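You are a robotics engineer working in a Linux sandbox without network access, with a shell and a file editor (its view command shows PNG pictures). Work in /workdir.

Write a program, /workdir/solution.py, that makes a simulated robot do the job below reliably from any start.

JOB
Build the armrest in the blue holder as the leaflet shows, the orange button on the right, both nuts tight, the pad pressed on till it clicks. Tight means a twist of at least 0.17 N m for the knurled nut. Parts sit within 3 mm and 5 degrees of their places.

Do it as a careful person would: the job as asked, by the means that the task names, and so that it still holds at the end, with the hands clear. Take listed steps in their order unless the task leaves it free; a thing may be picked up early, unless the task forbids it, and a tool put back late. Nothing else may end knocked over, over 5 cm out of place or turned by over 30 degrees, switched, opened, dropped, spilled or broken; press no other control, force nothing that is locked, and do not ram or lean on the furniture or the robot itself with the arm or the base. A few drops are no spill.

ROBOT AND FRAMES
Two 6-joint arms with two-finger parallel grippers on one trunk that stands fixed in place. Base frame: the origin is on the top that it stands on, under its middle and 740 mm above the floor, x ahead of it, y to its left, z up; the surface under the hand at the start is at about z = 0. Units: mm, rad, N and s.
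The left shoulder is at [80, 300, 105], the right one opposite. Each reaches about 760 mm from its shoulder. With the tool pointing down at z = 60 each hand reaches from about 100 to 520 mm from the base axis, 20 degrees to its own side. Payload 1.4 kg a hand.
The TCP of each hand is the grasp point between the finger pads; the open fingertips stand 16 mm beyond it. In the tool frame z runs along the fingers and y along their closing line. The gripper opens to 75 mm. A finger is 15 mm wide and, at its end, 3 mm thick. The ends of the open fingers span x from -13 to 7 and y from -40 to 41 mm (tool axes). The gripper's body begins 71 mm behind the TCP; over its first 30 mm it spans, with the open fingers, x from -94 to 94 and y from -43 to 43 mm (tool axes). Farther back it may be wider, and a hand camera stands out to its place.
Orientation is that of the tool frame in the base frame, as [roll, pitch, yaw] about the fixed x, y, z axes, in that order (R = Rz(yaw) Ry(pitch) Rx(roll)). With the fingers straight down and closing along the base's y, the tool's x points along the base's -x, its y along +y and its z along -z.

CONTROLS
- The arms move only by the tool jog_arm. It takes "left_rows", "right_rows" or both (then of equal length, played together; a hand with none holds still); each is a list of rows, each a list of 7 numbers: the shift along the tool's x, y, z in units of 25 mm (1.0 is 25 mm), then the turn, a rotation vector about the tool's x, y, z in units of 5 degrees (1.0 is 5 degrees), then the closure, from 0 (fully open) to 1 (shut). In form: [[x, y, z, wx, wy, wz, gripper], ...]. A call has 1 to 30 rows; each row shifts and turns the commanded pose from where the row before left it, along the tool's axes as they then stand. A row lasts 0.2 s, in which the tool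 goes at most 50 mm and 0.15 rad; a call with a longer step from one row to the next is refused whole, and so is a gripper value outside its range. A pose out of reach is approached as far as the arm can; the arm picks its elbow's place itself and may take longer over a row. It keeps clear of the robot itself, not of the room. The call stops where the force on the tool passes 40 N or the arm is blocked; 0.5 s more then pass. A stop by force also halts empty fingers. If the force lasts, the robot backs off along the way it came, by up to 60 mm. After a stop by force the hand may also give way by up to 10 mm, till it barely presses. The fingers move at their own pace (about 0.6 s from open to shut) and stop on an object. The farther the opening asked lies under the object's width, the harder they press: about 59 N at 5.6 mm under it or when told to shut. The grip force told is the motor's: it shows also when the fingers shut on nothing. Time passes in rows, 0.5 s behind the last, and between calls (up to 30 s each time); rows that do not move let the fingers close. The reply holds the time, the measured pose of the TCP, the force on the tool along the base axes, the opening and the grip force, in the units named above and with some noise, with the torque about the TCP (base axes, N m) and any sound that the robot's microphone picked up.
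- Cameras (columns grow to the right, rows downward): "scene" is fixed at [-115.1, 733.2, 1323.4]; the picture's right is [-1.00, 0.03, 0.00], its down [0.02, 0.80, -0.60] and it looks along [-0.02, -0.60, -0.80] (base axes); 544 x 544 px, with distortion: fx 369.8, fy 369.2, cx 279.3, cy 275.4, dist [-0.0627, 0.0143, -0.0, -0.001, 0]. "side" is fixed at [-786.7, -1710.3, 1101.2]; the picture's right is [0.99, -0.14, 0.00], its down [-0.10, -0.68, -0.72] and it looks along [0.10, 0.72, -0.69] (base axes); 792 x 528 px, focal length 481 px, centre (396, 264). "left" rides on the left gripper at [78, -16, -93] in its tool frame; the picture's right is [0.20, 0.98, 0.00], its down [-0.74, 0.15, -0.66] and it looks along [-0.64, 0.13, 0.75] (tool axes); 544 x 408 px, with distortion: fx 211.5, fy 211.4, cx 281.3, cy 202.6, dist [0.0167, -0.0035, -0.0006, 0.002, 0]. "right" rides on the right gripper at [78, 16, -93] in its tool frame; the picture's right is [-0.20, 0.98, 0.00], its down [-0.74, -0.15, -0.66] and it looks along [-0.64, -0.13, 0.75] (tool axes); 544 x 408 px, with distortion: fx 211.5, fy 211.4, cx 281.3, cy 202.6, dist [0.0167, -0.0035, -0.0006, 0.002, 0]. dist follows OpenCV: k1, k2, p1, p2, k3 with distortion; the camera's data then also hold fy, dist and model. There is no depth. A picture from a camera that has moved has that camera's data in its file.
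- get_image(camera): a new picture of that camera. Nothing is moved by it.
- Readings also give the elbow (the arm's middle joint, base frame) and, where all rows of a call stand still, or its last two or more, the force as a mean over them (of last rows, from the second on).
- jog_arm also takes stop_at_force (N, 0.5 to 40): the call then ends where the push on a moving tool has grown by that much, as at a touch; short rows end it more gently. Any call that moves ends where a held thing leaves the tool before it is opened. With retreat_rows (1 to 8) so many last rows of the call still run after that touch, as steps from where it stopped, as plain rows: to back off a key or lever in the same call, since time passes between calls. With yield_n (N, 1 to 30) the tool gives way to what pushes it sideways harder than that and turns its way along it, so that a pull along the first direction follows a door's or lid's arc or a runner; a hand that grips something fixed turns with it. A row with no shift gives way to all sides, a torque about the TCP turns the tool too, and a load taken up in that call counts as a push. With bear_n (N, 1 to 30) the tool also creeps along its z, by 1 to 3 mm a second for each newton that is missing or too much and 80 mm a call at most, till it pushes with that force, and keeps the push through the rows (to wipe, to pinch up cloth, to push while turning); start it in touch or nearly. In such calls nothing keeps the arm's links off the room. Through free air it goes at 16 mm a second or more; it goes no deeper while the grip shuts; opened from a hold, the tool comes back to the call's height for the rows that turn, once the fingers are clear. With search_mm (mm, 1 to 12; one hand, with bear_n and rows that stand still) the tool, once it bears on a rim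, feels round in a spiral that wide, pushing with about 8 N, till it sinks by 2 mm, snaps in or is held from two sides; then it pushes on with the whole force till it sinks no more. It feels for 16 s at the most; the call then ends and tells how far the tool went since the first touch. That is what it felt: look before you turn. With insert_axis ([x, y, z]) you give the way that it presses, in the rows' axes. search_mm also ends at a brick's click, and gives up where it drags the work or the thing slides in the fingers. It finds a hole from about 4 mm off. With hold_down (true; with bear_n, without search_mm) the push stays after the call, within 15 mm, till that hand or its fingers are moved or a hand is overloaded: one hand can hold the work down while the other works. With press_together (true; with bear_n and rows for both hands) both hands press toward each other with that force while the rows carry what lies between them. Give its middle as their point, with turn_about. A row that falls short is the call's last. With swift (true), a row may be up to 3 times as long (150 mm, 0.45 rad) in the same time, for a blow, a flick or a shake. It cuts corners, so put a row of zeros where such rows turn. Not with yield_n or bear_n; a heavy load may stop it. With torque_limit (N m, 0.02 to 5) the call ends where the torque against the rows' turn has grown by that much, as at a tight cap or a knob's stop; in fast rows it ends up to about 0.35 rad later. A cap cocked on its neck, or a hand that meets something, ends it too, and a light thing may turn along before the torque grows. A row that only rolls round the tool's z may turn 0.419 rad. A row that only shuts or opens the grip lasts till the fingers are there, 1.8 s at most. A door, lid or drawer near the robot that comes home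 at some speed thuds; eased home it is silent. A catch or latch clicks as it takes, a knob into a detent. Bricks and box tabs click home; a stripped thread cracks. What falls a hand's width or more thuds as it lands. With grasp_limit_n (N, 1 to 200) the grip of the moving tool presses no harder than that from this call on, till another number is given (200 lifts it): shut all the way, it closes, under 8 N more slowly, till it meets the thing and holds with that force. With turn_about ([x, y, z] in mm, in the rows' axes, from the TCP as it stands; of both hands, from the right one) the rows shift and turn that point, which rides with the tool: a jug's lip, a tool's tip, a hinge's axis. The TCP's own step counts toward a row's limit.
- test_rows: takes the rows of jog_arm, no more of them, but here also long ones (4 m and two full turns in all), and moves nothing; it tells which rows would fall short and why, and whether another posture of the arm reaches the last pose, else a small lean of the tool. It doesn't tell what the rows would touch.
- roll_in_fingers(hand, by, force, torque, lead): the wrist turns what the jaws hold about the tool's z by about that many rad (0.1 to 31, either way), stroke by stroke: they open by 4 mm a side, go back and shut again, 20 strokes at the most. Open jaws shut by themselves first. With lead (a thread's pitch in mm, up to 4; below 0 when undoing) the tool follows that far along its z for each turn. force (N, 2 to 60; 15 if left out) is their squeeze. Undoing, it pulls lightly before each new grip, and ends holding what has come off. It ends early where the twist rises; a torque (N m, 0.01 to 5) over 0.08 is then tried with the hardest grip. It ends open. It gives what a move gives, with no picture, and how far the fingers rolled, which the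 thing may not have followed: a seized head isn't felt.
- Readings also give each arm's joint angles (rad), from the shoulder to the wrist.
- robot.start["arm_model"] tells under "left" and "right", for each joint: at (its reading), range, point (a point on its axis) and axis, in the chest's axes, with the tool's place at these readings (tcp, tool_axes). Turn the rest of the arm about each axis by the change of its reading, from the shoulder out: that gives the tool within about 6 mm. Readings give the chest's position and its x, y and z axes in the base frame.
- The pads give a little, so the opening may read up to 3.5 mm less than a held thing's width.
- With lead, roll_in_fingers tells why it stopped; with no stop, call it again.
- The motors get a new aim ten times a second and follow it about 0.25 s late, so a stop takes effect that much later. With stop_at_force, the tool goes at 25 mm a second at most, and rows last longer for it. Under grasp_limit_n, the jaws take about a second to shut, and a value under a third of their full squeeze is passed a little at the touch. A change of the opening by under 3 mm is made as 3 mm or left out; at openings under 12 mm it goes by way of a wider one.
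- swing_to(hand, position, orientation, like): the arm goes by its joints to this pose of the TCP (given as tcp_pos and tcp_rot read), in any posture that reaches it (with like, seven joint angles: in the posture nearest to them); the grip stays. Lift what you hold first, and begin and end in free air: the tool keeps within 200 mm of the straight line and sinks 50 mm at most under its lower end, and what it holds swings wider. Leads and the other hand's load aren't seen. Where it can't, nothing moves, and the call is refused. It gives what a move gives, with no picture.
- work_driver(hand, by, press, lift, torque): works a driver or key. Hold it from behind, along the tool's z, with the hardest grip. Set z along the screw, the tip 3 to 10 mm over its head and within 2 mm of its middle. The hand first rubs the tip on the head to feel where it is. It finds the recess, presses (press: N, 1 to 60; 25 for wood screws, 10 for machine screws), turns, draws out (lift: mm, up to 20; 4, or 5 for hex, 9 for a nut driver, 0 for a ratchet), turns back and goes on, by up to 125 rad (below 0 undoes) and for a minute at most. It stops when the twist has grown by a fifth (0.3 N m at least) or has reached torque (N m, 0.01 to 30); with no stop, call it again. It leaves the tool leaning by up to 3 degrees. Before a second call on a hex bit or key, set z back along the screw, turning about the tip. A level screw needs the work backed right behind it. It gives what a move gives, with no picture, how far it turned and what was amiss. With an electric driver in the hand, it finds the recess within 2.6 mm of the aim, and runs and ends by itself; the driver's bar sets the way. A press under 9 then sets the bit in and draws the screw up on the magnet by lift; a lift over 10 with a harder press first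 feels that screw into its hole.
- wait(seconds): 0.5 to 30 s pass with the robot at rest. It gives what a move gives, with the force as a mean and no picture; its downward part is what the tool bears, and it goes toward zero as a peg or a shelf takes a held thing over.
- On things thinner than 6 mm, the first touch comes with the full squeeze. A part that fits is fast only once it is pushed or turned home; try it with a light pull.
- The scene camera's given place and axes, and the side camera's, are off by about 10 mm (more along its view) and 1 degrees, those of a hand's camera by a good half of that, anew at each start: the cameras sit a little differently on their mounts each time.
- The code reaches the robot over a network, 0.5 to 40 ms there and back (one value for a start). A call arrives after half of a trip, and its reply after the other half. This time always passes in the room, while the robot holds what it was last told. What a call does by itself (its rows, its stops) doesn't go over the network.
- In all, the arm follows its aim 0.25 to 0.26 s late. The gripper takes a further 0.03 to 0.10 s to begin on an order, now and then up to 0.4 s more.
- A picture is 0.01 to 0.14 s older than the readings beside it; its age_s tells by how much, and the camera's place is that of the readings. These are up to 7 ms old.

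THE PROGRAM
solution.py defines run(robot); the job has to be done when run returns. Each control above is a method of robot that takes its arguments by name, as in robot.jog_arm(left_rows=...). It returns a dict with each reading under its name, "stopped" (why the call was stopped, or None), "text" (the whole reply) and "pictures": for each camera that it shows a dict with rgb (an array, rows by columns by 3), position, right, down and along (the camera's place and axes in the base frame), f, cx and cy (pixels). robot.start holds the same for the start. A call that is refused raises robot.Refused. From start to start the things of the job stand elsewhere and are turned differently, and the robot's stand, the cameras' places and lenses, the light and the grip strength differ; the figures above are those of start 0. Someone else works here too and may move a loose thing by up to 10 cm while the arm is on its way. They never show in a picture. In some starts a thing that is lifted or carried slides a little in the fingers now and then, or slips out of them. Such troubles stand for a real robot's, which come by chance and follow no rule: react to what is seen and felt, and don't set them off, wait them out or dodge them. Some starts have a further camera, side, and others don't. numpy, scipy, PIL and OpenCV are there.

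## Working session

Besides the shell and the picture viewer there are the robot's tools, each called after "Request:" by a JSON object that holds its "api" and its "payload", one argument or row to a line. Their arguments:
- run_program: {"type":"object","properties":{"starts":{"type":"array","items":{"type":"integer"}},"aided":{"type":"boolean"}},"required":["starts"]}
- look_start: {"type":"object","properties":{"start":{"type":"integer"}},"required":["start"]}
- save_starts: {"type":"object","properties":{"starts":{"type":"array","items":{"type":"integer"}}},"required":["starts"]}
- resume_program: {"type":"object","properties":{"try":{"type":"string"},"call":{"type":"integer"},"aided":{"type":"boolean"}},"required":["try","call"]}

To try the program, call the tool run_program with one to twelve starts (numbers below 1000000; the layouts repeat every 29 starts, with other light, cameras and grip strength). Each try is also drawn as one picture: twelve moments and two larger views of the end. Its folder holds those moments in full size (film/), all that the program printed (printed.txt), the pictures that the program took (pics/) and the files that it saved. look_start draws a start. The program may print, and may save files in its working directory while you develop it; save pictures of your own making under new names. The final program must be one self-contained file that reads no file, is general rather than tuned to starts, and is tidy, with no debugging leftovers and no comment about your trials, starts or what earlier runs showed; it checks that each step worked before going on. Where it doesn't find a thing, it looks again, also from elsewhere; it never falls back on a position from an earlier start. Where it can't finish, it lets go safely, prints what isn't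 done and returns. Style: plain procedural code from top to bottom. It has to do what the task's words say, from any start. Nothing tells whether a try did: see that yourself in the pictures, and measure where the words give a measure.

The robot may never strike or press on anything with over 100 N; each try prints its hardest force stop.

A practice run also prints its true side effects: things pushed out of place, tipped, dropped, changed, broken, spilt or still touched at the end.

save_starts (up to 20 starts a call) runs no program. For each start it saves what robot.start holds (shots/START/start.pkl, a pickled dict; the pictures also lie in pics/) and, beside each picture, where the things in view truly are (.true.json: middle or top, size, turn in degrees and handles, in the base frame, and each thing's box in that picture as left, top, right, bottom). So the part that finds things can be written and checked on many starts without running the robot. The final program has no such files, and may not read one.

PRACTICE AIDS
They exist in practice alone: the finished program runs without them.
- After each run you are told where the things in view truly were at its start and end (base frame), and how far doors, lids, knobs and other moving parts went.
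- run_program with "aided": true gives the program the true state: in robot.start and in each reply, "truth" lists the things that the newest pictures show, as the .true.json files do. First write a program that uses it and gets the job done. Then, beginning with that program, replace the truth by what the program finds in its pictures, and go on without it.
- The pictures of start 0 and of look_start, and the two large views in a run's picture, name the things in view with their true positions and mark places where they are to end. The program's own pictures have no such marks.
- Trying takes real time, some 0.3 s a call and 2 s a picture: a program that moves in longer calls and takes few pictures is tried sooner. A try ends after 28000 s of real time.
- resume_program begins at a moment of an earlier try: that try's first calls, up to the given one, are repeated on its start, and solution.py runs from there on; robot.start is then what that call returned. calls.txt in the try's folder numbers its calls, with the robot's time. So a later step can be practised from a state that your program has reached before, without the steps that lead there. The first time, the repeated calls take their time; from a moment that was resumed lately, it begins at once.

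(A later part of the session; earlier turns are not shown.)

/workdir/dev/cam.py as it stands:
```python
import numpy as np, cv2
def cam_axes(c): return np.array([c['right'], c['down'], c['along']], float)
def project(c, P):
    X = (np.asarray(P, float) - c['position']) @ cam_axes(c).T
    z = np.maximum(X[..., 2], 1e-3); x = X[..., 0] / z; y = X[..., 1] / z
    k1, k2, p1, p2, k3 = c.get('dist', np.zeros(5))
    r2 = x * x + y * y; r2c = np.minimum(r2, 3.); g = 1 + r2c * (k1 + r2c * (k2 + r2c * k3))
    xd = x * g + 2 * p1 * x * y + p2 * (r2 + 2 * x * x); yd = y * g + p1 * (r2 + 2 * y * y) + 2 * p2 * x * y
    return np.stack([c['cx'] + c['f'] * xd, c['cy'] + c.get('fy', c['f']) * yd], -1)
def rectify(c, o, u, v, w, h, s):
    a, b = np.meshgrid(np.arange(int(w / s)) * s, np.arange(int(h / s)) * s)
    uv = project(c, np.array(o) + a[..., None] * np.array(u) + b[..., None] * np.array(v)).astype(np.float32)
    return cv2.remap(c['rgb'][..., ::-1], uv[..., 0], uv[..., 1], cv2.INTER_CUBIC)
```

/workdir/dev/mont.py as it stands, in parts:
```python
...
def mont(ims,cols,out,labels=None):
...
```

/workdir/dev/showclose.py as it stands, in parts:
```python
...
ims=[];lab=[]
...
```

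View /workdir/start0/pics/000_scene.png

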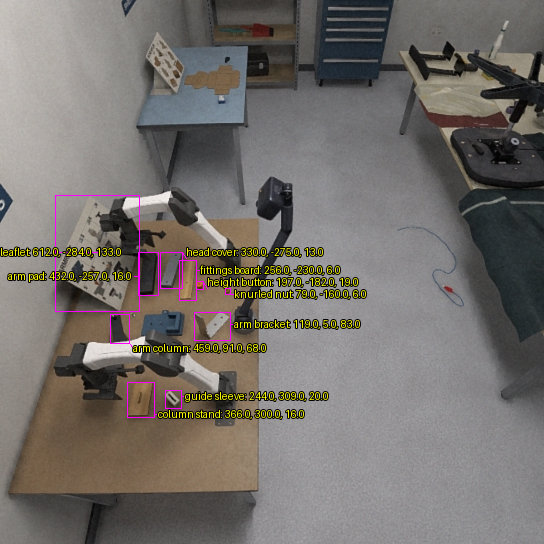

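```bash
cd /workdir && cat shots/0/pics/000_scene.true.json | head -c 5000; ls runs/011_start0 runs/011_start0/film; cat dev/truth.py dev/mont.py dev/lay.py; cat dev/sfm.py
```

```text
{"time_s": 0.0, "things": [{"name": "arm bracket", "centre": [119.0, 5.0, 83.0], "size": [50.0, 123.0, 165.0], "yaw": 143.0, "tilt": 0, "foot_top_z": [0.0, 165.0], "box": [194, 312, 230, 340]}, {"name": "guide sleeve", "centre": [244.0, 309.0, 20.0], "size": [54.0, 24.0, 40.0], "yaw": -43.0, "tilt": 0, "foot_top_z": [0.0, 40.0], "box": [165, 390, 181, 408]}, {"name": "arm column", "centre": [459.0, 91.0, 68.0], "size": [176.0, 40.0, 135.0], "yaw": 111.0, "tilt": 0, "foot_top_z": [0.0, 135.0], "box": [110, 314, 129, 343]}, {"name": "height button", "centre": [197.0, -182.0, 19.0], "size": [28.0, 28.0, 37.0], "yaw": 134.0, "tilt": 0, "foot_top_z": [0.0, 37.0], "box": [196, 281, 203, 289]}, {"name": "button spring", "centre": [463.0, -51.0, 6.0], "size": [11.0, 11.0, 12.0], "yaw": -73.0, "tilt": 0, "foot_top_z": [0.0, 12.0]}, {"name": "head cover", "centre": [330.0, -275.0, 13.0], "size": [183.0, 47.0, 26.0], "yaw": -97.0, "tilt": 0, "foot_top_z": [0.0, 26.0], "box": [160, 252, 182, 288]}, {"name": "knurled nut", "centre": [79.0, -160.0, 6.0], "size": [23.0, 23.0, 11.0], "yaw": -83.0, "tilt": 0, "foot_top_z": [0.0, 11.0], "box": [225, 288, 230, 294]}, {"name": "knurled nut", "centre": [168.0, -373.0, 6.0], "size": [23.0, 23.0, 11.0], "yaw": 104.0, "tilt": 0, "foot_top_z": [0.0, 11.0]}, {"name": "arm pad", "centre": [432.0, -257.0, 16.0], "size": [215.0, 58.0, 31.0], "yaw": -85.0, "tilt": 0, "foot_top_z": [0.0, 31.0], "box": [138, 252, 158, 295]}, {"name": "column stand", "centre": [366.0, 300.0, 16.0], "size": [120.0, 70.0, 32.0], "yaw": -90.0, "tilt": 0, "foot_top_z": [0.0, 32.0], "box": [127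, 382, 154, 417]}, {"name": "fittings board", "centre": [256.0, -230.0, 6.0], "size": [210.0, 50.0, 12.0], "yaw": -90.0, "tilt": 0, "foot_top_z": [0.0, 12.0], "box": [179, 260, 196, 300]}, {"name": "leaflet", "centre": [612.0, -284.0, 133.0], "size": [420.0, 193.0, 265.0], "yaw": -92.0, "tilt": 0, "foot_top_z": [0.0, 265.0], "box": [55, 195, 139, 311]}]}runs/011_start0:
calls.txt
film
film.png
log.pkl
pics
printed.txt
solution.py

runs/011_start0/film:
00_0s.png
01_22s.png
02_46s.png
03_71s.png
04_91s.png
05_118s.png
06_139s.png
07_171s.png
08_206s.png
09_249s.png
10_297s.png
11_336s.png
import json,glob,sys
def things(s):
    out=[]
    for c in ['scene','left','right','side']:
        try: t=json.load(open(f'/workdir/shots/{s}/pics/000_{c}.true.json'))
        except Exception: continue
        for x in t['things']:
            if not any(y['name']==x['name'] and y['centre']==x['centre'] for y in out): out.append(x)
    return out
if __name__=='__main__':
    for s in range(int(sys.argv[1]),int(sys.argv[2])):
        print(s)
        for x in things(s): print('   ',x['name'],x['centre'],x['size'],x['yaw'],x['tilt'],{k:v for k,v in x.items() if k not in('name','centre','size','yaw','tilt','box','foot_top_z')})
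import sys,cv2,numpy as np
def mont(ims,cols,out,labels=None):
    h=max(i.shape[0] for i in ims); w=max(i.shape[1] for i in ims)
    rows=(len(ims)+cols-1)//cols
    M=np.zeros((rows*h,cols*w,3),np.uint8)
    for k,i in enumerate(ims):
        if i.ndim==2: i=cv2.cvtColor(i,cv2.COLOR_GRAY2BGR)
        r,c=divmod(k,cols); M[r*h:r*h+i.shape[0],c*w:c*w+i.shape[1]]=i
        if labels: cv2.putText(M,str(labels[k]),(c*w+3,r*h+14),0,0.5,(0,255,255),1)
    cv2.imwrite(out,M)
if __name__=='__main__':
    out=sys.argv[1]; cols=int(sys.argv[2]); sc=float(sys.argv[3])
    ims=[cv2.resize(cv2.imread(f),None,fx=sc,fy=sc,interpolation=cv2.INTER_CUBIC if sc>1 else cv2.INTER_AREA) for f in sys.argv[4:]]
    mont(ims,cols,out,[f.split('/')[-1][:-4] for f in sys.argv[4:]])
import pickle,numpy as np
from cam import *
from truth import things
from mont import mont
ims=[]
for s in range(29):
    d=pickle.load(open(f'../shots/{s}/start.pkl','rb'))
    sc=2.2
    im=rectify(d['pictures']['scene'],[750,650,8],[0,-1,0],[-1,0,0],1300,850,sc)
    px=lambda p:(int((650-p[1])/sc),int((750-p[0])/sc))
    T=things(s)+[t for t in things(s+29) if s+29<40 and not any(t['centre']==u['centre'] for u in things(s))]
    for t in T:
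        a=np.radians(t['yaw']);R=np.array([[np.cos(a),-np.sin(a)],[np.sin(a),np.cos(a)]])
        sz=np.array(t['size'][:2])/2
        if t['name']=='arm column' and t['tilt']>45: sz[1]=67
        P=np.array([px(np.array(t['centre'][:2])+R@(sz*k)) for k in ([1,1],[1,-1],[-1,-1],[-1,1])])
        col={'arm bracket':(255,255,255),'guide sleeve':(0,255,255),'arm column':(255,0,255),'height button':(0,128,255),'button spring':(0,255,0),'knurled nut':(0,0,255)}.get(t['name'],(255,200,100))
        cv2.polylines(im,[P],True,col,1)
        if t['tilt']: cv2.putText(im,str(t['tilt']),px(t['centre']),0,.4,col,1)
    for y in (300,-300): cv2.circle(im,px((60,y)),4,(0,255,0),-1)
    ims.append(im)
mont(ims[:15],3,'../view/a.png',list(range(15)))
mont(ims[15:],3,'../view/b.png',list(range(15,29)))
for n in ('arm bracket','guide sleeve','arm column','height button','button spring','head cover','knurled nut','arm pad'):
    print(n,[(s,*map(int,t['centre']),t['tilt']) for s in range(40) for t in things(s) if t['name']==n and (t['tilt'] or t['foot_top_z'][0]>0.5 or n=='button spring')])
import pickle,sys,cv2,numpy as np,itertools
from b import *
from cam import *
import scipy.sparse as sp, scipy.sparse.linalg as spl
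np.set_printoptions(precision=2,suppress=True,linewidth=170)
run=sys.argv[1]
L=[x for x in pickle.load(open(f'../runs/{run}/log.pkl','rb')) if x['kind']=='pic']
def K(c): return np.array([[c['f'],0,c['cx']],[0,c['fy'],c['cy']],[0,0,1]])
mask={}
for h in SIDE:
    st=np.array([cv2.cvtColor(x['pic']['rgb'],cv2.COLOR_RGB2GRAY) for x in L if x['c']==h])
    m=(np.percentile(st,75,axis=0)<(np.median(st[:,:100])*.72)).astype(np.uint8)
    m[:120]=0
    mask[h]=(1-cv2.dilate(m,np.ones((13,13),np.uint8)))*255
cv2.imwrite('../view/mask.png',np.hstack(list(mask.values())))
sift=cv2.SIFT_create(1500,contrastThreshold=.02)
F=[]
for x in L:
    g=cv2.cvtColor(x['pic']['rgb'],cv2.COLOR_RGB2GRAY)
    k,d=sift.detectAndCompute(g,mask[x['c']])
    d=np.sqrt(d/d.sum(1,keepdims=True))
    uv=np.array([q.pt for q in k])-.25
    n=cv2.undistortPoints(uv[:,None],K(x['pic']),x['pic']['dist'])[:,0]
    F.append((n,d))
Rs=np.array([Rot.from_matrix(cam_axes(x['pic']).T).as_matrix() for x in L]); Cs=np.array([x['pic']['position'] for x in L])
bf=cv2.BFMatcher()
par={}
def find(a):
    while par.setdefault(a,a)!=a: a=par[a]
    return a
for i,j in itertools.combinations(range(len(L)),2):
    m=[a for a,b in bf.knnMatch(F[i][1],F[j][1],k=2) if a.distance<.75*b.distance]
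    if len(m)<10: continue
    a=np.array([q.queryIdx for q in m]);b=np.array([q.trainIdx for q in m])
    E,inl=cv2.findEssentialMat(F[i][0][a],F[j][0][b],np.eye(3),cv2.RANSAC,.999,1/211.)
    if inl is None or inl.sum()<10: continue
    for p,q in zip(a[inl[:,0]>0],b[inl[:,0]>0]): par[find((i,p))]=find((j,q))
tr={}
for k in list(par): tr.setdefault(find(k),[]).append(k)
obs=[];X=[]
for t in tr.values():
    if len(t)<3 or len({i for i,_ in t})<len(t): continue
    A=np.zeros((3,3));b=np.zeros(3)
    for i,p in t:
        d=Rs[i]@np.r_[F[i][0][p],1];d/=np.linalg.norm(d);M=np.eye(3)-np.outer(d,d);A+=M;b+=M@Cs[i]
    x=np.linalg.solve(A+1e-9*np.eye(3),b)
    ok=True
    for i,p in t:
        y=Rs[i].T@(x-Cs[i])
        if y[2]<60 or np.linalg.norm(y[:2]/y[2]-F[i][0][p])>.3: ok=False
    if ok:
        obs+=[(i,len(X),*F[i][0][p]) for i,p in t];X.append(x)
obs=np.array(obs);X=np.array(X);ci=obs[:,0].astype(int);pi=obs[:,1].astype(int);uv=obs[:,2:]
print(len(X),len(obs),np.bincount(ci,minlength=len(L)))
def skew(v):
    z=np.zeros(len(v));return np.stack([z,-v[:,2],v[:,1],v[:,2],z,-v[:,0],-v[:,1],v[:,0],z],1).reshape(-1,3,3)
R=Rs.copy();C=Cs.copy();n=len(L)
for it,sg in enumerate([20]*5+[8]*5+[3]*8+[1]*12+[.6]*15):
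    Y=np.einsum('nji,nj->ni',R[ci],X[pi]-C[ci]);z=np.maximum(Y[:,2],20)
    r=(Y[:,:2]/z[:,None]-uv)*211
    w=1/np.sqrt(1+(r**2).sum(1)/sg**2)/min(sg,3)*2
    Jp=np.zeros((len(Y),2,3));Jp[:,0,0]=Jp[:,1,1]=211/z;Jp[:,:,2]=-211*Y[:,:2]/z[:,None]**2
    JX=Jp@R[ci].transpose(0,2,1);J=np.concatenate([-JX,JX@skew(X[pi]-C[ci]),JX],2)*w[:,None,None]
    cols=np.concatenate([ci[:,None]*6+np.arange(6),n*6+pi[:,None]*3+np.arange(3)],1)
    A=sp.csr_matrix((J.ravel(),(np.repeat(np.arange(2*len(Y)),9),np.repeat(cols,2,0).ravel())),(2*len(Y),n*6+3*len(X)))
    pw=np.r_[np.tile([1/30.]*3+[1/.15]*3,n),np.ones(3*len(X))/300]**2
    pr=np.r_[np.c_[C-Cs,Rot.from_matrix(R@Rs.transpose(0,2,1)).as_rotvec()].ravel(),np.zeros(3*len(X))]
    d=-spl.spsolve((A.T@A+sp.diags(pw)).tocsc(),A.T@(r*w[:,None]).ravel()+pw*pr)
    dc=d[:6*n].reshape(-1,6);C+=dc[:,:3];R=Rot.from_rotvec(dc[:,3:]).as_matrix()@R;X+=d[6*n:].reshape(-1,3)
e=np.linalg.norm(r,axis=1);print('med',np.median(e),(e<1).mean())
cnt=np.bincount(ci[e<1],minlength=n)
for i in range(n):
    if cnt[i]>15:
        T=pose(L[i]['rd'],L[i]['c'])[1]
        print(i,L[i]['c'],cnt[i],joints(L[i]['c'],L[i]['rd']),'dC',C[i]-Cs[i],'dR',np.degrees(Rot.from_matrix(R[i]@Rs[i].T).as_rotvec()),'tool',np.degrees(T.T@Rot.from_matrix(R[i]@Rs[i].T).as_rotvec()))
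pickle.dump(dict(R=R,C=C,X=X,ci=ci[e<1],pi=pi[e<1],uv=uv[e<1],cnt=cnt),open(f'sfm_{run}.pkl','wb'))
```

```bash
cd /workdir/dev && cat showclose.py && python - <<'E'
import pickle,cv2,numpy as np
from mont import mont
L=[x for x in pickle.load(open('../runs/011_start0/log.pkl','rb')) if x['kind']=='pic']
print([(i,x['c'][0],x['what']) for i,x in enumerate(L)])
seen={};ims=[];lab=[]
for i,x in enumerate(L):
    seen[x['what']]=seen.get(x['what'],0)+1
    if seen[x['what']] in(1,3):
        ims.append(cv2.resize(x['pic']['rgb'][:290,100:460,::-1][::-1,::-1],None,fx=1.1,fy=1.1));lab.append(f"{i} {x['what']}")
mont(ims,5,'../view/a.png',lab)
E
ls ../view
```

```text
import sys
from sol import *
exec(open('lib.py').read())
from mont import mont
from cam import project as pj
from truth import things
L=pickle.load(open('../runs/011_start0/log.pkl','rb'))
th=truth_things(things(0))
th['holder'] = SimpleNamespace(name='holder', shape=SHAPES['holder'], pose=frame((274, -10, 0), turn(2, -2 * DEG)), hand=None)
ims=[];lab=[]
for i,x in enumerate(L):
    if x['what'] not in sys.argv[4:]: continue
    w,h,s=int(sys.argv[1]),int(sys.argv[2]),float(sys.argv[3])
    im=x['pic']['rgb'][::-1,::-1,::-1]
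    im=(255*(im/255.)**.7).astype(np.uint8)
    c=(544-281-0,408-115)
    im=cv2.getRectSubPix(im,(w,h),(c[0],min(c[1],408-h/2)))
    ims.append(cv2.resize(im,None,fx=s,fy=s,interpolation=cv2.INTER_CUBIC));lab.append(i)
mont(ims,int(1900//ims[0].shape[1]),'../view/a.png',lab)
[(0, 'l', 'bracket'), (1, 'l', 'bracket'), (2, 'l', 'bracket'), (3, 'l', 'bracket'), (4, 'l', 'bracket'), (5, 'l', 'bracket'), (6, 'l', 'sleeve'), (7, 'l', 'sleeve'), (8, 'l', 'sleeve'), (9, 'l', 'sleeve'), (10, 'l', 'sleeve'), (11, 'l', 'sleeve'), (12, 'l', 'column'), (13, 'l', 'column'), (14, 'l', 'column'), (15, 'l', 'column'), (16, 'l', 'column'), (17, 'l', 'column'), (18, 'l', 'spring'), (19, 'l', 'spring'), (20, 'l', 'spring'), (21, 'l', 'spring'), (22, 'l', 'spring'), (23, 'l', 'spring'), (24, 'l', 'stand'), (25, 'l', 'stand'), (26, 'l', 'stand'), (27, 'l', 'holder'), (28, 'l', 'holder'), (29, 'l', 'holder'), (30, 'l', 'holder'), (31, 'l', 'holder'), (32, 'l', 'holder'), (33, 'r', 'bracket'), (34, 'r', 'bracket'), (35, 'r', 'bracket'), (36, 'r', 'bracket'), (37, 'r', 'bracket'), (38, 'r', 'bracket'), (39, 'r', 'column'), (40, 'r', 'column'), (41, 'r', 'column'), (42, 'r', 'column'), (43, 'r', 'column'), (44, 'r', 'column'), (45, 'r', 'button'), (46, 'r', 'button'), (47, 'r', 'button'), (48, 'r', 'button'), (49, 'r', 'button'), (50, 'r', 'button'), (51, 'r', 'spring'), (52, 'r', 'spring'), (53, 'r', 'spring'), (54, 'r', 'spring'), (55, 'r', 'spring'), (56, 'r', 'spring'), (57, 'r', 'cover'), (58, 'r', 'cover'), (59, 'r', 'cover'), (60, 'r', 'cover'), (61, 'r', 'cover'), (62, 'r', 'cover'), (63, 'r', 'nut'), (64, 'r', 'nut'), (65, 'r', 'nut'), (66, 'r', 'nut'), (67, 'r', 'nut'), (68, 'r', 'nut'), (69, 'r', 'pad'), (70, 'r', 'pad'), (71, 'r', 'pad'), (72, 'r', 'pad'), (73, 'r', 'pad'), (74, 'r',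 'pad'), (75, 'r', 'board'), (76, 'r', 'board'), (77, 'r', 'board'), (78, 'r', 'holder'), (79, 'r', 'holder'), (80, 'r', 'holder'), (81, 'r', 'holder'), (82, 'r', 'holder'), (83, 'r', 'holder')]
a.png
b.png
mask.png
```

View /workdir/view/a.png

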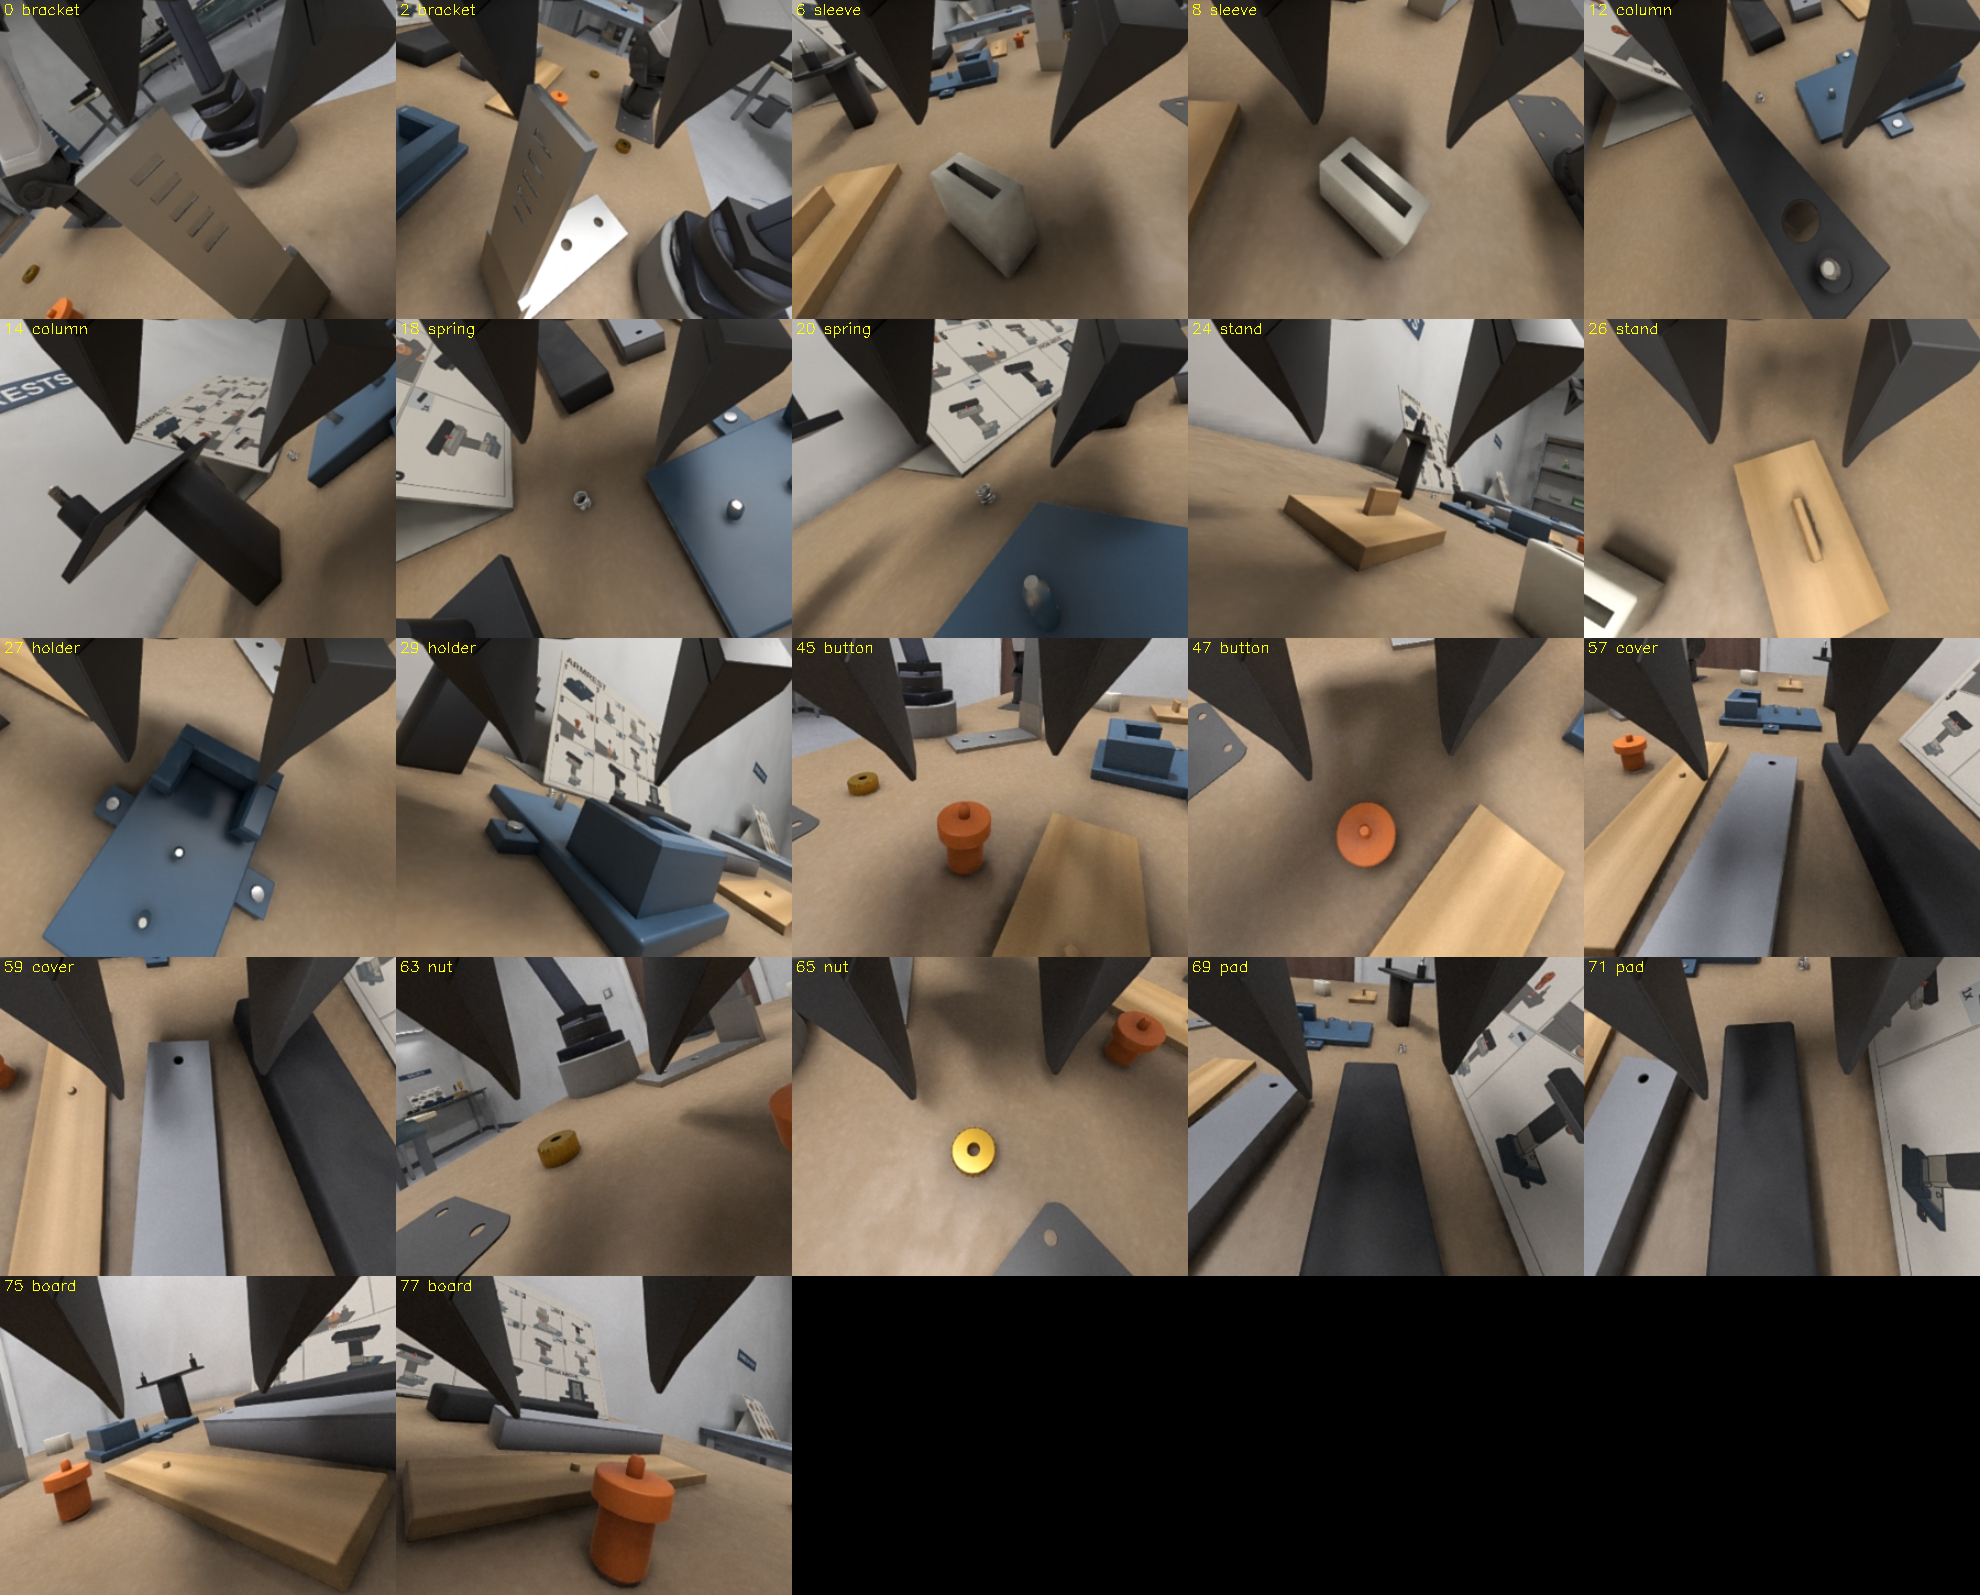

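```bash
cd /workdir && cat dev/x_fine.py; for r in 012 013 014; do echo == $r; sed -n '/^def run/,$p' runs/${r}_start0/solution.py | head -50; head -c 1500 runs/${r}_start0/printed.txt; done; tail -5 runs/014_start0/calls.txt | cut -c1-400
```

```text
def run(robot):
    connect(robot)
    for h in HANDS: state.arms[h].errors = np.array(ERR0[h])
    note(robot.start)
    rng = np.random.default_rng(1)
    np.set_printoptions(precision=1)
    for h in HANDS:
        a = state.arms[h]
        play(h, rows_for(h, [a.motors - (0, .35, 0, 0, 0, 0)]))
    T0 = frame((330, -60, 260), pointing(1., 40 * DEG, .1))
    play(h, rows_for(h, [solve_joints(h, T0, True)]) + still(h, 1))
    P = {'alt': np.array([1, 1, -1, 1, 1, 1.]), 'same': np.ones(6)}
    variants = [('ff', None, None)] + [(n, k, amps) for n in P for k, amps in (
        (1, [1.5, -1.5, 1.3, -1.3, 1.1, -1.1, .9, -.9]), (1, [2.2, -2, 1.8, -1.6, 1.4, -1.3, 1.2, -1.1, 1, -.9]), (1, [1.2, -1.2] * 4), (1, [1.6, -1.6] * 4),
        (2, [1.5, -1.3, 1.15, -1, .9, -.8]), (2, [1.1, -1.1] * 3))]
    for n, k, amps in variants:
        E = []; X = []
        for i in range(14):
            T = shifted(T0, rng.normal(size=3) * 3); g = solve_joints(h, T, True)
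            if n == 'ff': rows = rows_for(h, [g + np.sign(g - a.motors) * a.band]) + still(h, 1)
            else: rows = rows_for(h, [g + P[n] * a.band * x for x in amps for _ in range(k)] + [g])
            play(h, rows); E.append((a.motors - g) * 1e3); X.append(a.read[:3, 3] - T[:3, 3])
            if i == 13: note(robot.swing_to(hand=h, position=list(a.command[:3, 3]), orientation=list(Rotation.from_matrix(a.command[:3, :3]).as_euler('xyz'))))
        print(n, k, amps and amps[:3], 'mean', np.mean(E, 0), 'std', np.std(E, 0), 'xyz', np.std(X, 0))
== 012
def run(robot):
    connect(robot)
    for h in HANDS: state.arms[h].errors = np.array(ERR0[h])
    note(robot.start)
    rng = np.random.default_rng(1)
    for h in HANDS:
        a = state.arms[h]
        play(h, rows_for(h, [a.motors - (0, .35, 0, 0, 0, 0)]))
        for lean, yaw in ((35, .3), (55, -.4)):
            q0 = solve_joints(h, frame((400, -200 * MIRROR[h], 290), pointing(yaw * MIRROR[h], lean * DEG, .2)))
            play(h, rows_for(h, [q0]) + still(h, 1))
            X = []; Y = []
            for back, hold in ((.012, 2), (.025, 2), (.012, 1)):
                for s in (1, -1):
                    E = []
                    for k in range(6):
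                        g = q0 + rng.normal(size=6) * .004
                        rows = rows_for(h, [g - s * (a.band + back)]) + still(h, hold) + rows_for(h, [g + s * a.band]) + still(h, 2)
                        play(h, rows); E.append((a.motors - g) * 1e3)
                        X.append(cmd_q(h) - a.motors); Y.append(jacobian(h, a.motors, a.read[:3, 3]).T @ np.r_[np.array(state.reading[h + '_mean force']) / 1e3, state.reading[h + '_ft_torque']])
                    m0 = a.motors; play(h, rows_for(h, [a.motors]) + still(h, 2))
                    print(h, lean, back, hold, s, 'mean', np.mean(E, 0).round(1), 'std', np.std(E, 0).round(1), 'recentre', ((a.motors - m0) * 1e3).round(1))
            X = np.array(X); Y = np.array(Y); print('kp', [np.polyfit(X[:, j], Y[:, j], 1).round(2) for j in range(6)])
            for j in range(6):
                E = []; m0 = a.motors.copy(); O = []
                for k in range(6):
                    g = m0.copy(); g[j] += rng.normal() * .004; e = np.eye(6)[j]
                    play(h, rows_for(h, [g - e * (a.band + .012)]) + still(h, 2) + rows_for(h, [g + e * a.band]) + still(h, 2)); E.append((a.motors - g)[j] * 1e3); O.append((a.motors - g) * 1e3 * (1 - e))
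                print('  single', j, np.round(E, 1), 'others', np.abs(O).max(0).round(1))
                play(h, rows_for(h, [a.motors]) + still(h, 1))
            m0 = a.motors.copy(); tr = []
            for k in range(1, 14):
                play(h, rows_for(h, [m0 + np.eye(6)[1] * .004 * k]) + still(h, 1)); tr.append((a.motors - m0) * 1e3)
            print('j2 steps', np.array(tr)[:, 1].round(1), 'others', np.abs(tr).max(0).round(1))
        T = shifted(a.command, (8, 0, 0))
        for k in range(2):
            note(robot.swing_to(hand=h, position=list(T[:3, 3]), orientation=list(Rotation.from_matrix(T[:3, :3]).as_euler('xyz')))); a.command = T
            tau = jacobian(h, a.motors, a.read[:3, 3]).T @ np.r_[np.array(state.reading[h + '_ft_force']) / 1e3, state.reading[h + '_ft_torque']]
            print('swing', state.reading['t'], (cmd_q(h) - a.motors) * 1e3, -tau / STIFFNESS * 1e3)
left 35 0.012 2 1 mean [ 2.2 -4.5 11.  -5.6  1.6  1.9] std [3.1 3.  8.8 4.5 1.9 4.3] recentre [-0.8 -0.4 -0.3  0.1 -2.6 -0.5]
left 35 0.012 2 -1 mean [1.2 4.9 3.8 5.  0.5 0.6] std [ 2.9  4.6 11.6  3.1  3.1  4.2] recentre [ 0.8  1.5 -1.5  1.8  1.8  0.4]
left 35 0.025 2 1 mean [ 1.8 -1.3  2.8 -1.5  1.3 -0.8] std [2.2 3.8 7.4 5.7 2.6 1.6] recentre [-1.6 -0.9  0.7 -1.3 -3.8 -1.9]
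left 35 0.025 2 -1 mean [1.8 4.3 0.1 4.8 3.5 2.7] std [2.7 3.3 7.  2.6 2.6 1.4] recentre [ 3.3  0.1  1.5 -2.   2.1  0.2]
left 35 0.012 1 1 mean [ 1.3 -4.8  9.9 -4.   0.9 -0. ] std [2.3 2.3 4.4 2.9 3.  1.8] recentre [-0.4 -0.2  0.1  0.3 -1.2 -0.4]
left 35 0.012 1 -1 mean [-1.7  4.4 10.2 -0.5 -0.5 -2.6] std [3.1 4.4 7.7 3.6 1.1 2.4] recentre [ 0.9  1.6 -1.5  1.4  2.9  0.5]
kp [array([-42.14,  -0.05]), array([-61.83,   0.1 ]), array([-52.91,  -0.22]), array([-25.95,   0.03]), array([11.39,  0.01]), array([-10.19,  -0.  ])]
  single 0 [-2.6 -0.1  0.4  1.9 -0.6  1.5] others [0.  1.7 3.3 1.7 0.9 1.3]
  single 1 [-1.3  1.2  2.1 -2.3 -2.5 -7.3] others [3.9 0.  3.7 3.3 2.  2.2]
  single 2 [3.4 5.6 3.2 4.4 2.  3.9] others [2.5 2.6 0.  1.3 2.8 1.7]
  single 3 [ 5.8  7.   4.9 -5.2  3.8 -7.5] others [1.6 1.3 2.5 0.  1.3 2.4]
  single 4 [ 0.6 -0.9 -3.6  1.6  3.2  0.7] others [1.5 0.9 2.2 1.4 0.  1.4]
  single 5 [-1.6 -2.8 -2.  -2.5  0.8  0.8] others [1.6 1.8 2.9 2.6 1.7 0. ]
j2 steps [ 0.1  0.3  0.4  6.5  5.9 12.6 12.4 15.  14.7 28.9 28.5 32.9 32.7] others [ 2.4 32.9  3.1  2.4  2.   2.4]
left 55 0.012 2 1 mean [ 4.1  == 013
def run(robot):
    connect(robot)
    for h in HANDS: state.arms[h].errors = np.array(ERR0[h])
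    note(robot.start)
    rng = np.random.default_rng(1)
    for h in HANDS:
        a = state.arms[h]
        play(h, rows_for(h, [a.motors - (0, .35, 0, 0, 0, 0)]))
    q0 = solve_joints(h, frame((370, -90, 170), pointing(.6, 25 * DEG, .2)))
    play(h, rows_for(h, [q0]) + still(h, 1))
    for k in range(4): snap(h, 'still'); note(robot.wait(seconds=.5))
    m0 = a.motors.copy()
    for k in range(4): play(h, rows_for(h, [m0]) + still(h, 1)); snap(h, 'centre')
    for k in range(16):
        play(h, rows_for(h, [m0 + a.band * rng.uniform(-.6, .6, 6)]) + still(h, 1)); snap(h, 'small')
    for k in range(1, 12):
        play(h, rows_for(h, [m0 + np.eye(6)[1] * .004 * k]) + still(h, 1)); snap(h, 'j2')
    for k in range(20):
        play(h, rows_for(h, [m0 + a.band * rng.uniform(-2, 2, 6)]) + still(h, 1)); snap(h, 'big')
    dump()
== 014
def run(robot):
    connect(robot)
    for h in HANDS: state.arms[h].errors = np.array(ERR0[h])
    note(robot.start)
    rng = np.random.default_rng(1)
    np.set_printoptions(precision=1)
    for h in HANDS:
        a = state.arms[h]
        play(h, rows_for(h, [a.motors - (0, .35, 0, 0, 0, 0)]))
    T0 = frame((330, -60, 260), pointing(1., 40 * DEG, .1))
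    play(h, rows_for(h, [solve_joints(h, T0, True)]) + still(h, 1))
    P = {'alt': np.array([1, 1, -1, 1, 1, 1.]), 'same': np.ones(6)}
    variants = [('ff', None, None)] + [(n, k, amps) for n in P for k, amps in (
        (1, [1.5, -1.5, 1.3, -1.3, 1.1, -1.1, .9, -.9]), (1, [2.2, -2, 1.8, -1.6, 1.4, -1.3, 1.2, -1.1, 1, -.9]), (1, [1.2, -1.2] * 4), (1, [1.6, -1.6] * 4),
        (2, [1.5, -1.3, 1.15, -1, .9, -.8]), (2, [1.1, -1.1] * 3))]
    for n, k, amps in variants:
        E = []; X = []
        for i in range(14):
            T = shifted(T0, rng.normal(size=3) * 3); g = solve_joints(h, T, True)
            if n == 'ff': rows = rows_for(h, [g + np.sign(g - a.motors) * a.band]) + still(h, 1)
            else: rows = rows_for(h, [g + P[n] * a.band * x for x in amps for _ in range(k)] + [g])
            play(h, rows); E.append((a.motors - g) * 1e3); X.append(a.read[:3, 3] - T[:3, 3])
            if i == 13: note(robot.swing_to(hand=h, position=list(a.command[:3, 3]), orientation=list(Rotation.from_matrix(a.command[:3, :3]).as_euler('xyz'))))
        print(n, k, amps and amps[:3], 'mean', np.mean(E, 0), 'std', np.std(E, 0), 'xyz', np.std(X, 0))
ff None None mean [-1.   1.2  5.4 -0.5  0.8 -1.5] std [2.5 5.1 3.8 2.1 2.1 2.8] xyz [1.  0.8 1.3]
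alt 1 [1.5, -1.5, 1.3] mean [-1.4  2.1  4.2 -0.8  1.8 -1.1] std [3.3 6.2 6.5 6.  4.1 4.1] xyz [1.  1.  1.7]
alt 1 [2.2, -2, 1.8] mean [ 0.2  1.1  5.3 -0.8  3.9  1.7] std [3.4 7.1 4.  5.5 3.3 3.1] xyz [1.  1.2 2. ]
alt 1 [1.2, -1.2, 1.2] mean [-0.6  3.6  3.8 -1.5  1.8 -0.7] std [2.8 8.1 7.2 7.1 2.8 3. ] xyz [1.1 1.  2. ]
alt 1 [1.6, -1.6, 1.6] mean [ 0.9  0.5  5.9 -1.6  2.9 -0.2] std [3.4 7.5 5.7 5.9 3.3 3.6] xyz [1.3 0.7 1.6]
alt 2 [1.5, -1.3, 1.15] mean [-1.2  4.5  3.6 -0.1  0.7 -0.8] std [1.8 4.2 3.7 3.5 2.4 1.4] xyz [0.6 0.5 1.5]
alt 2 [1.1, -1.1, 1.1] mean [-0.7  2.8  4.   0.4  1.8 -0.3] std [2.4 4.9 3.7 3.  1.6 1.4] xyz [0.7 0.6 1.8]
same 1 [1.5, -1.5, 1.3] mean [-0.8  4.6 -0.2  3.8  1.  -2.3] std [3.2 5.5 3.6 3.8 3.4 2.8] xyz [0.8 0.7 2. ]
same 1 [2.2, -2, 1.8] mean [ 0.   2.7  2.1  2.2  2.  -0.8] std [2.  2.9 4.4 3.1 2.2 1.4] xyz [0.8 0.6 1.3]
same 1 [1.2, -1.2, 1.2] mean [-0.2  3.6  2.8  0.8  2.2 -0.9] std [3.5 6.5 6.9 5.8 4.3 4.2] xyz [1.  1.  2.4]
same 1 [1.6, -1.6, 1.6] mean [-0.6  2.1  0.8  1.5  1.4 -1.6] std [2.1 3.6 3.7 3.1 1.8 1.4] xyz [0.5 0.5 1.2]
same 2 [1.5, -1.3, 1.15] mean [ 0.4  4.6 -0.1  1.7  0.7 -1.3] std [2.1 2.2 4.8 3.  3.2 2.1] xyz [0.7 0.6 1.4]
same 2 [1.1, -1.1, 1.1] mean [ 0.5  0.6  4.2 -2.5  1.  -0.6] std [2.6 4.8 4.4 3.2 2.  1.8] xyz [0.6 0.7 2.1]
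194 502.9 s jog_arm
195 506.0 s jog_arm
196 509.1 s jog_arm
197 512.2 s jog_arm
198 512.9 s swing_to
```

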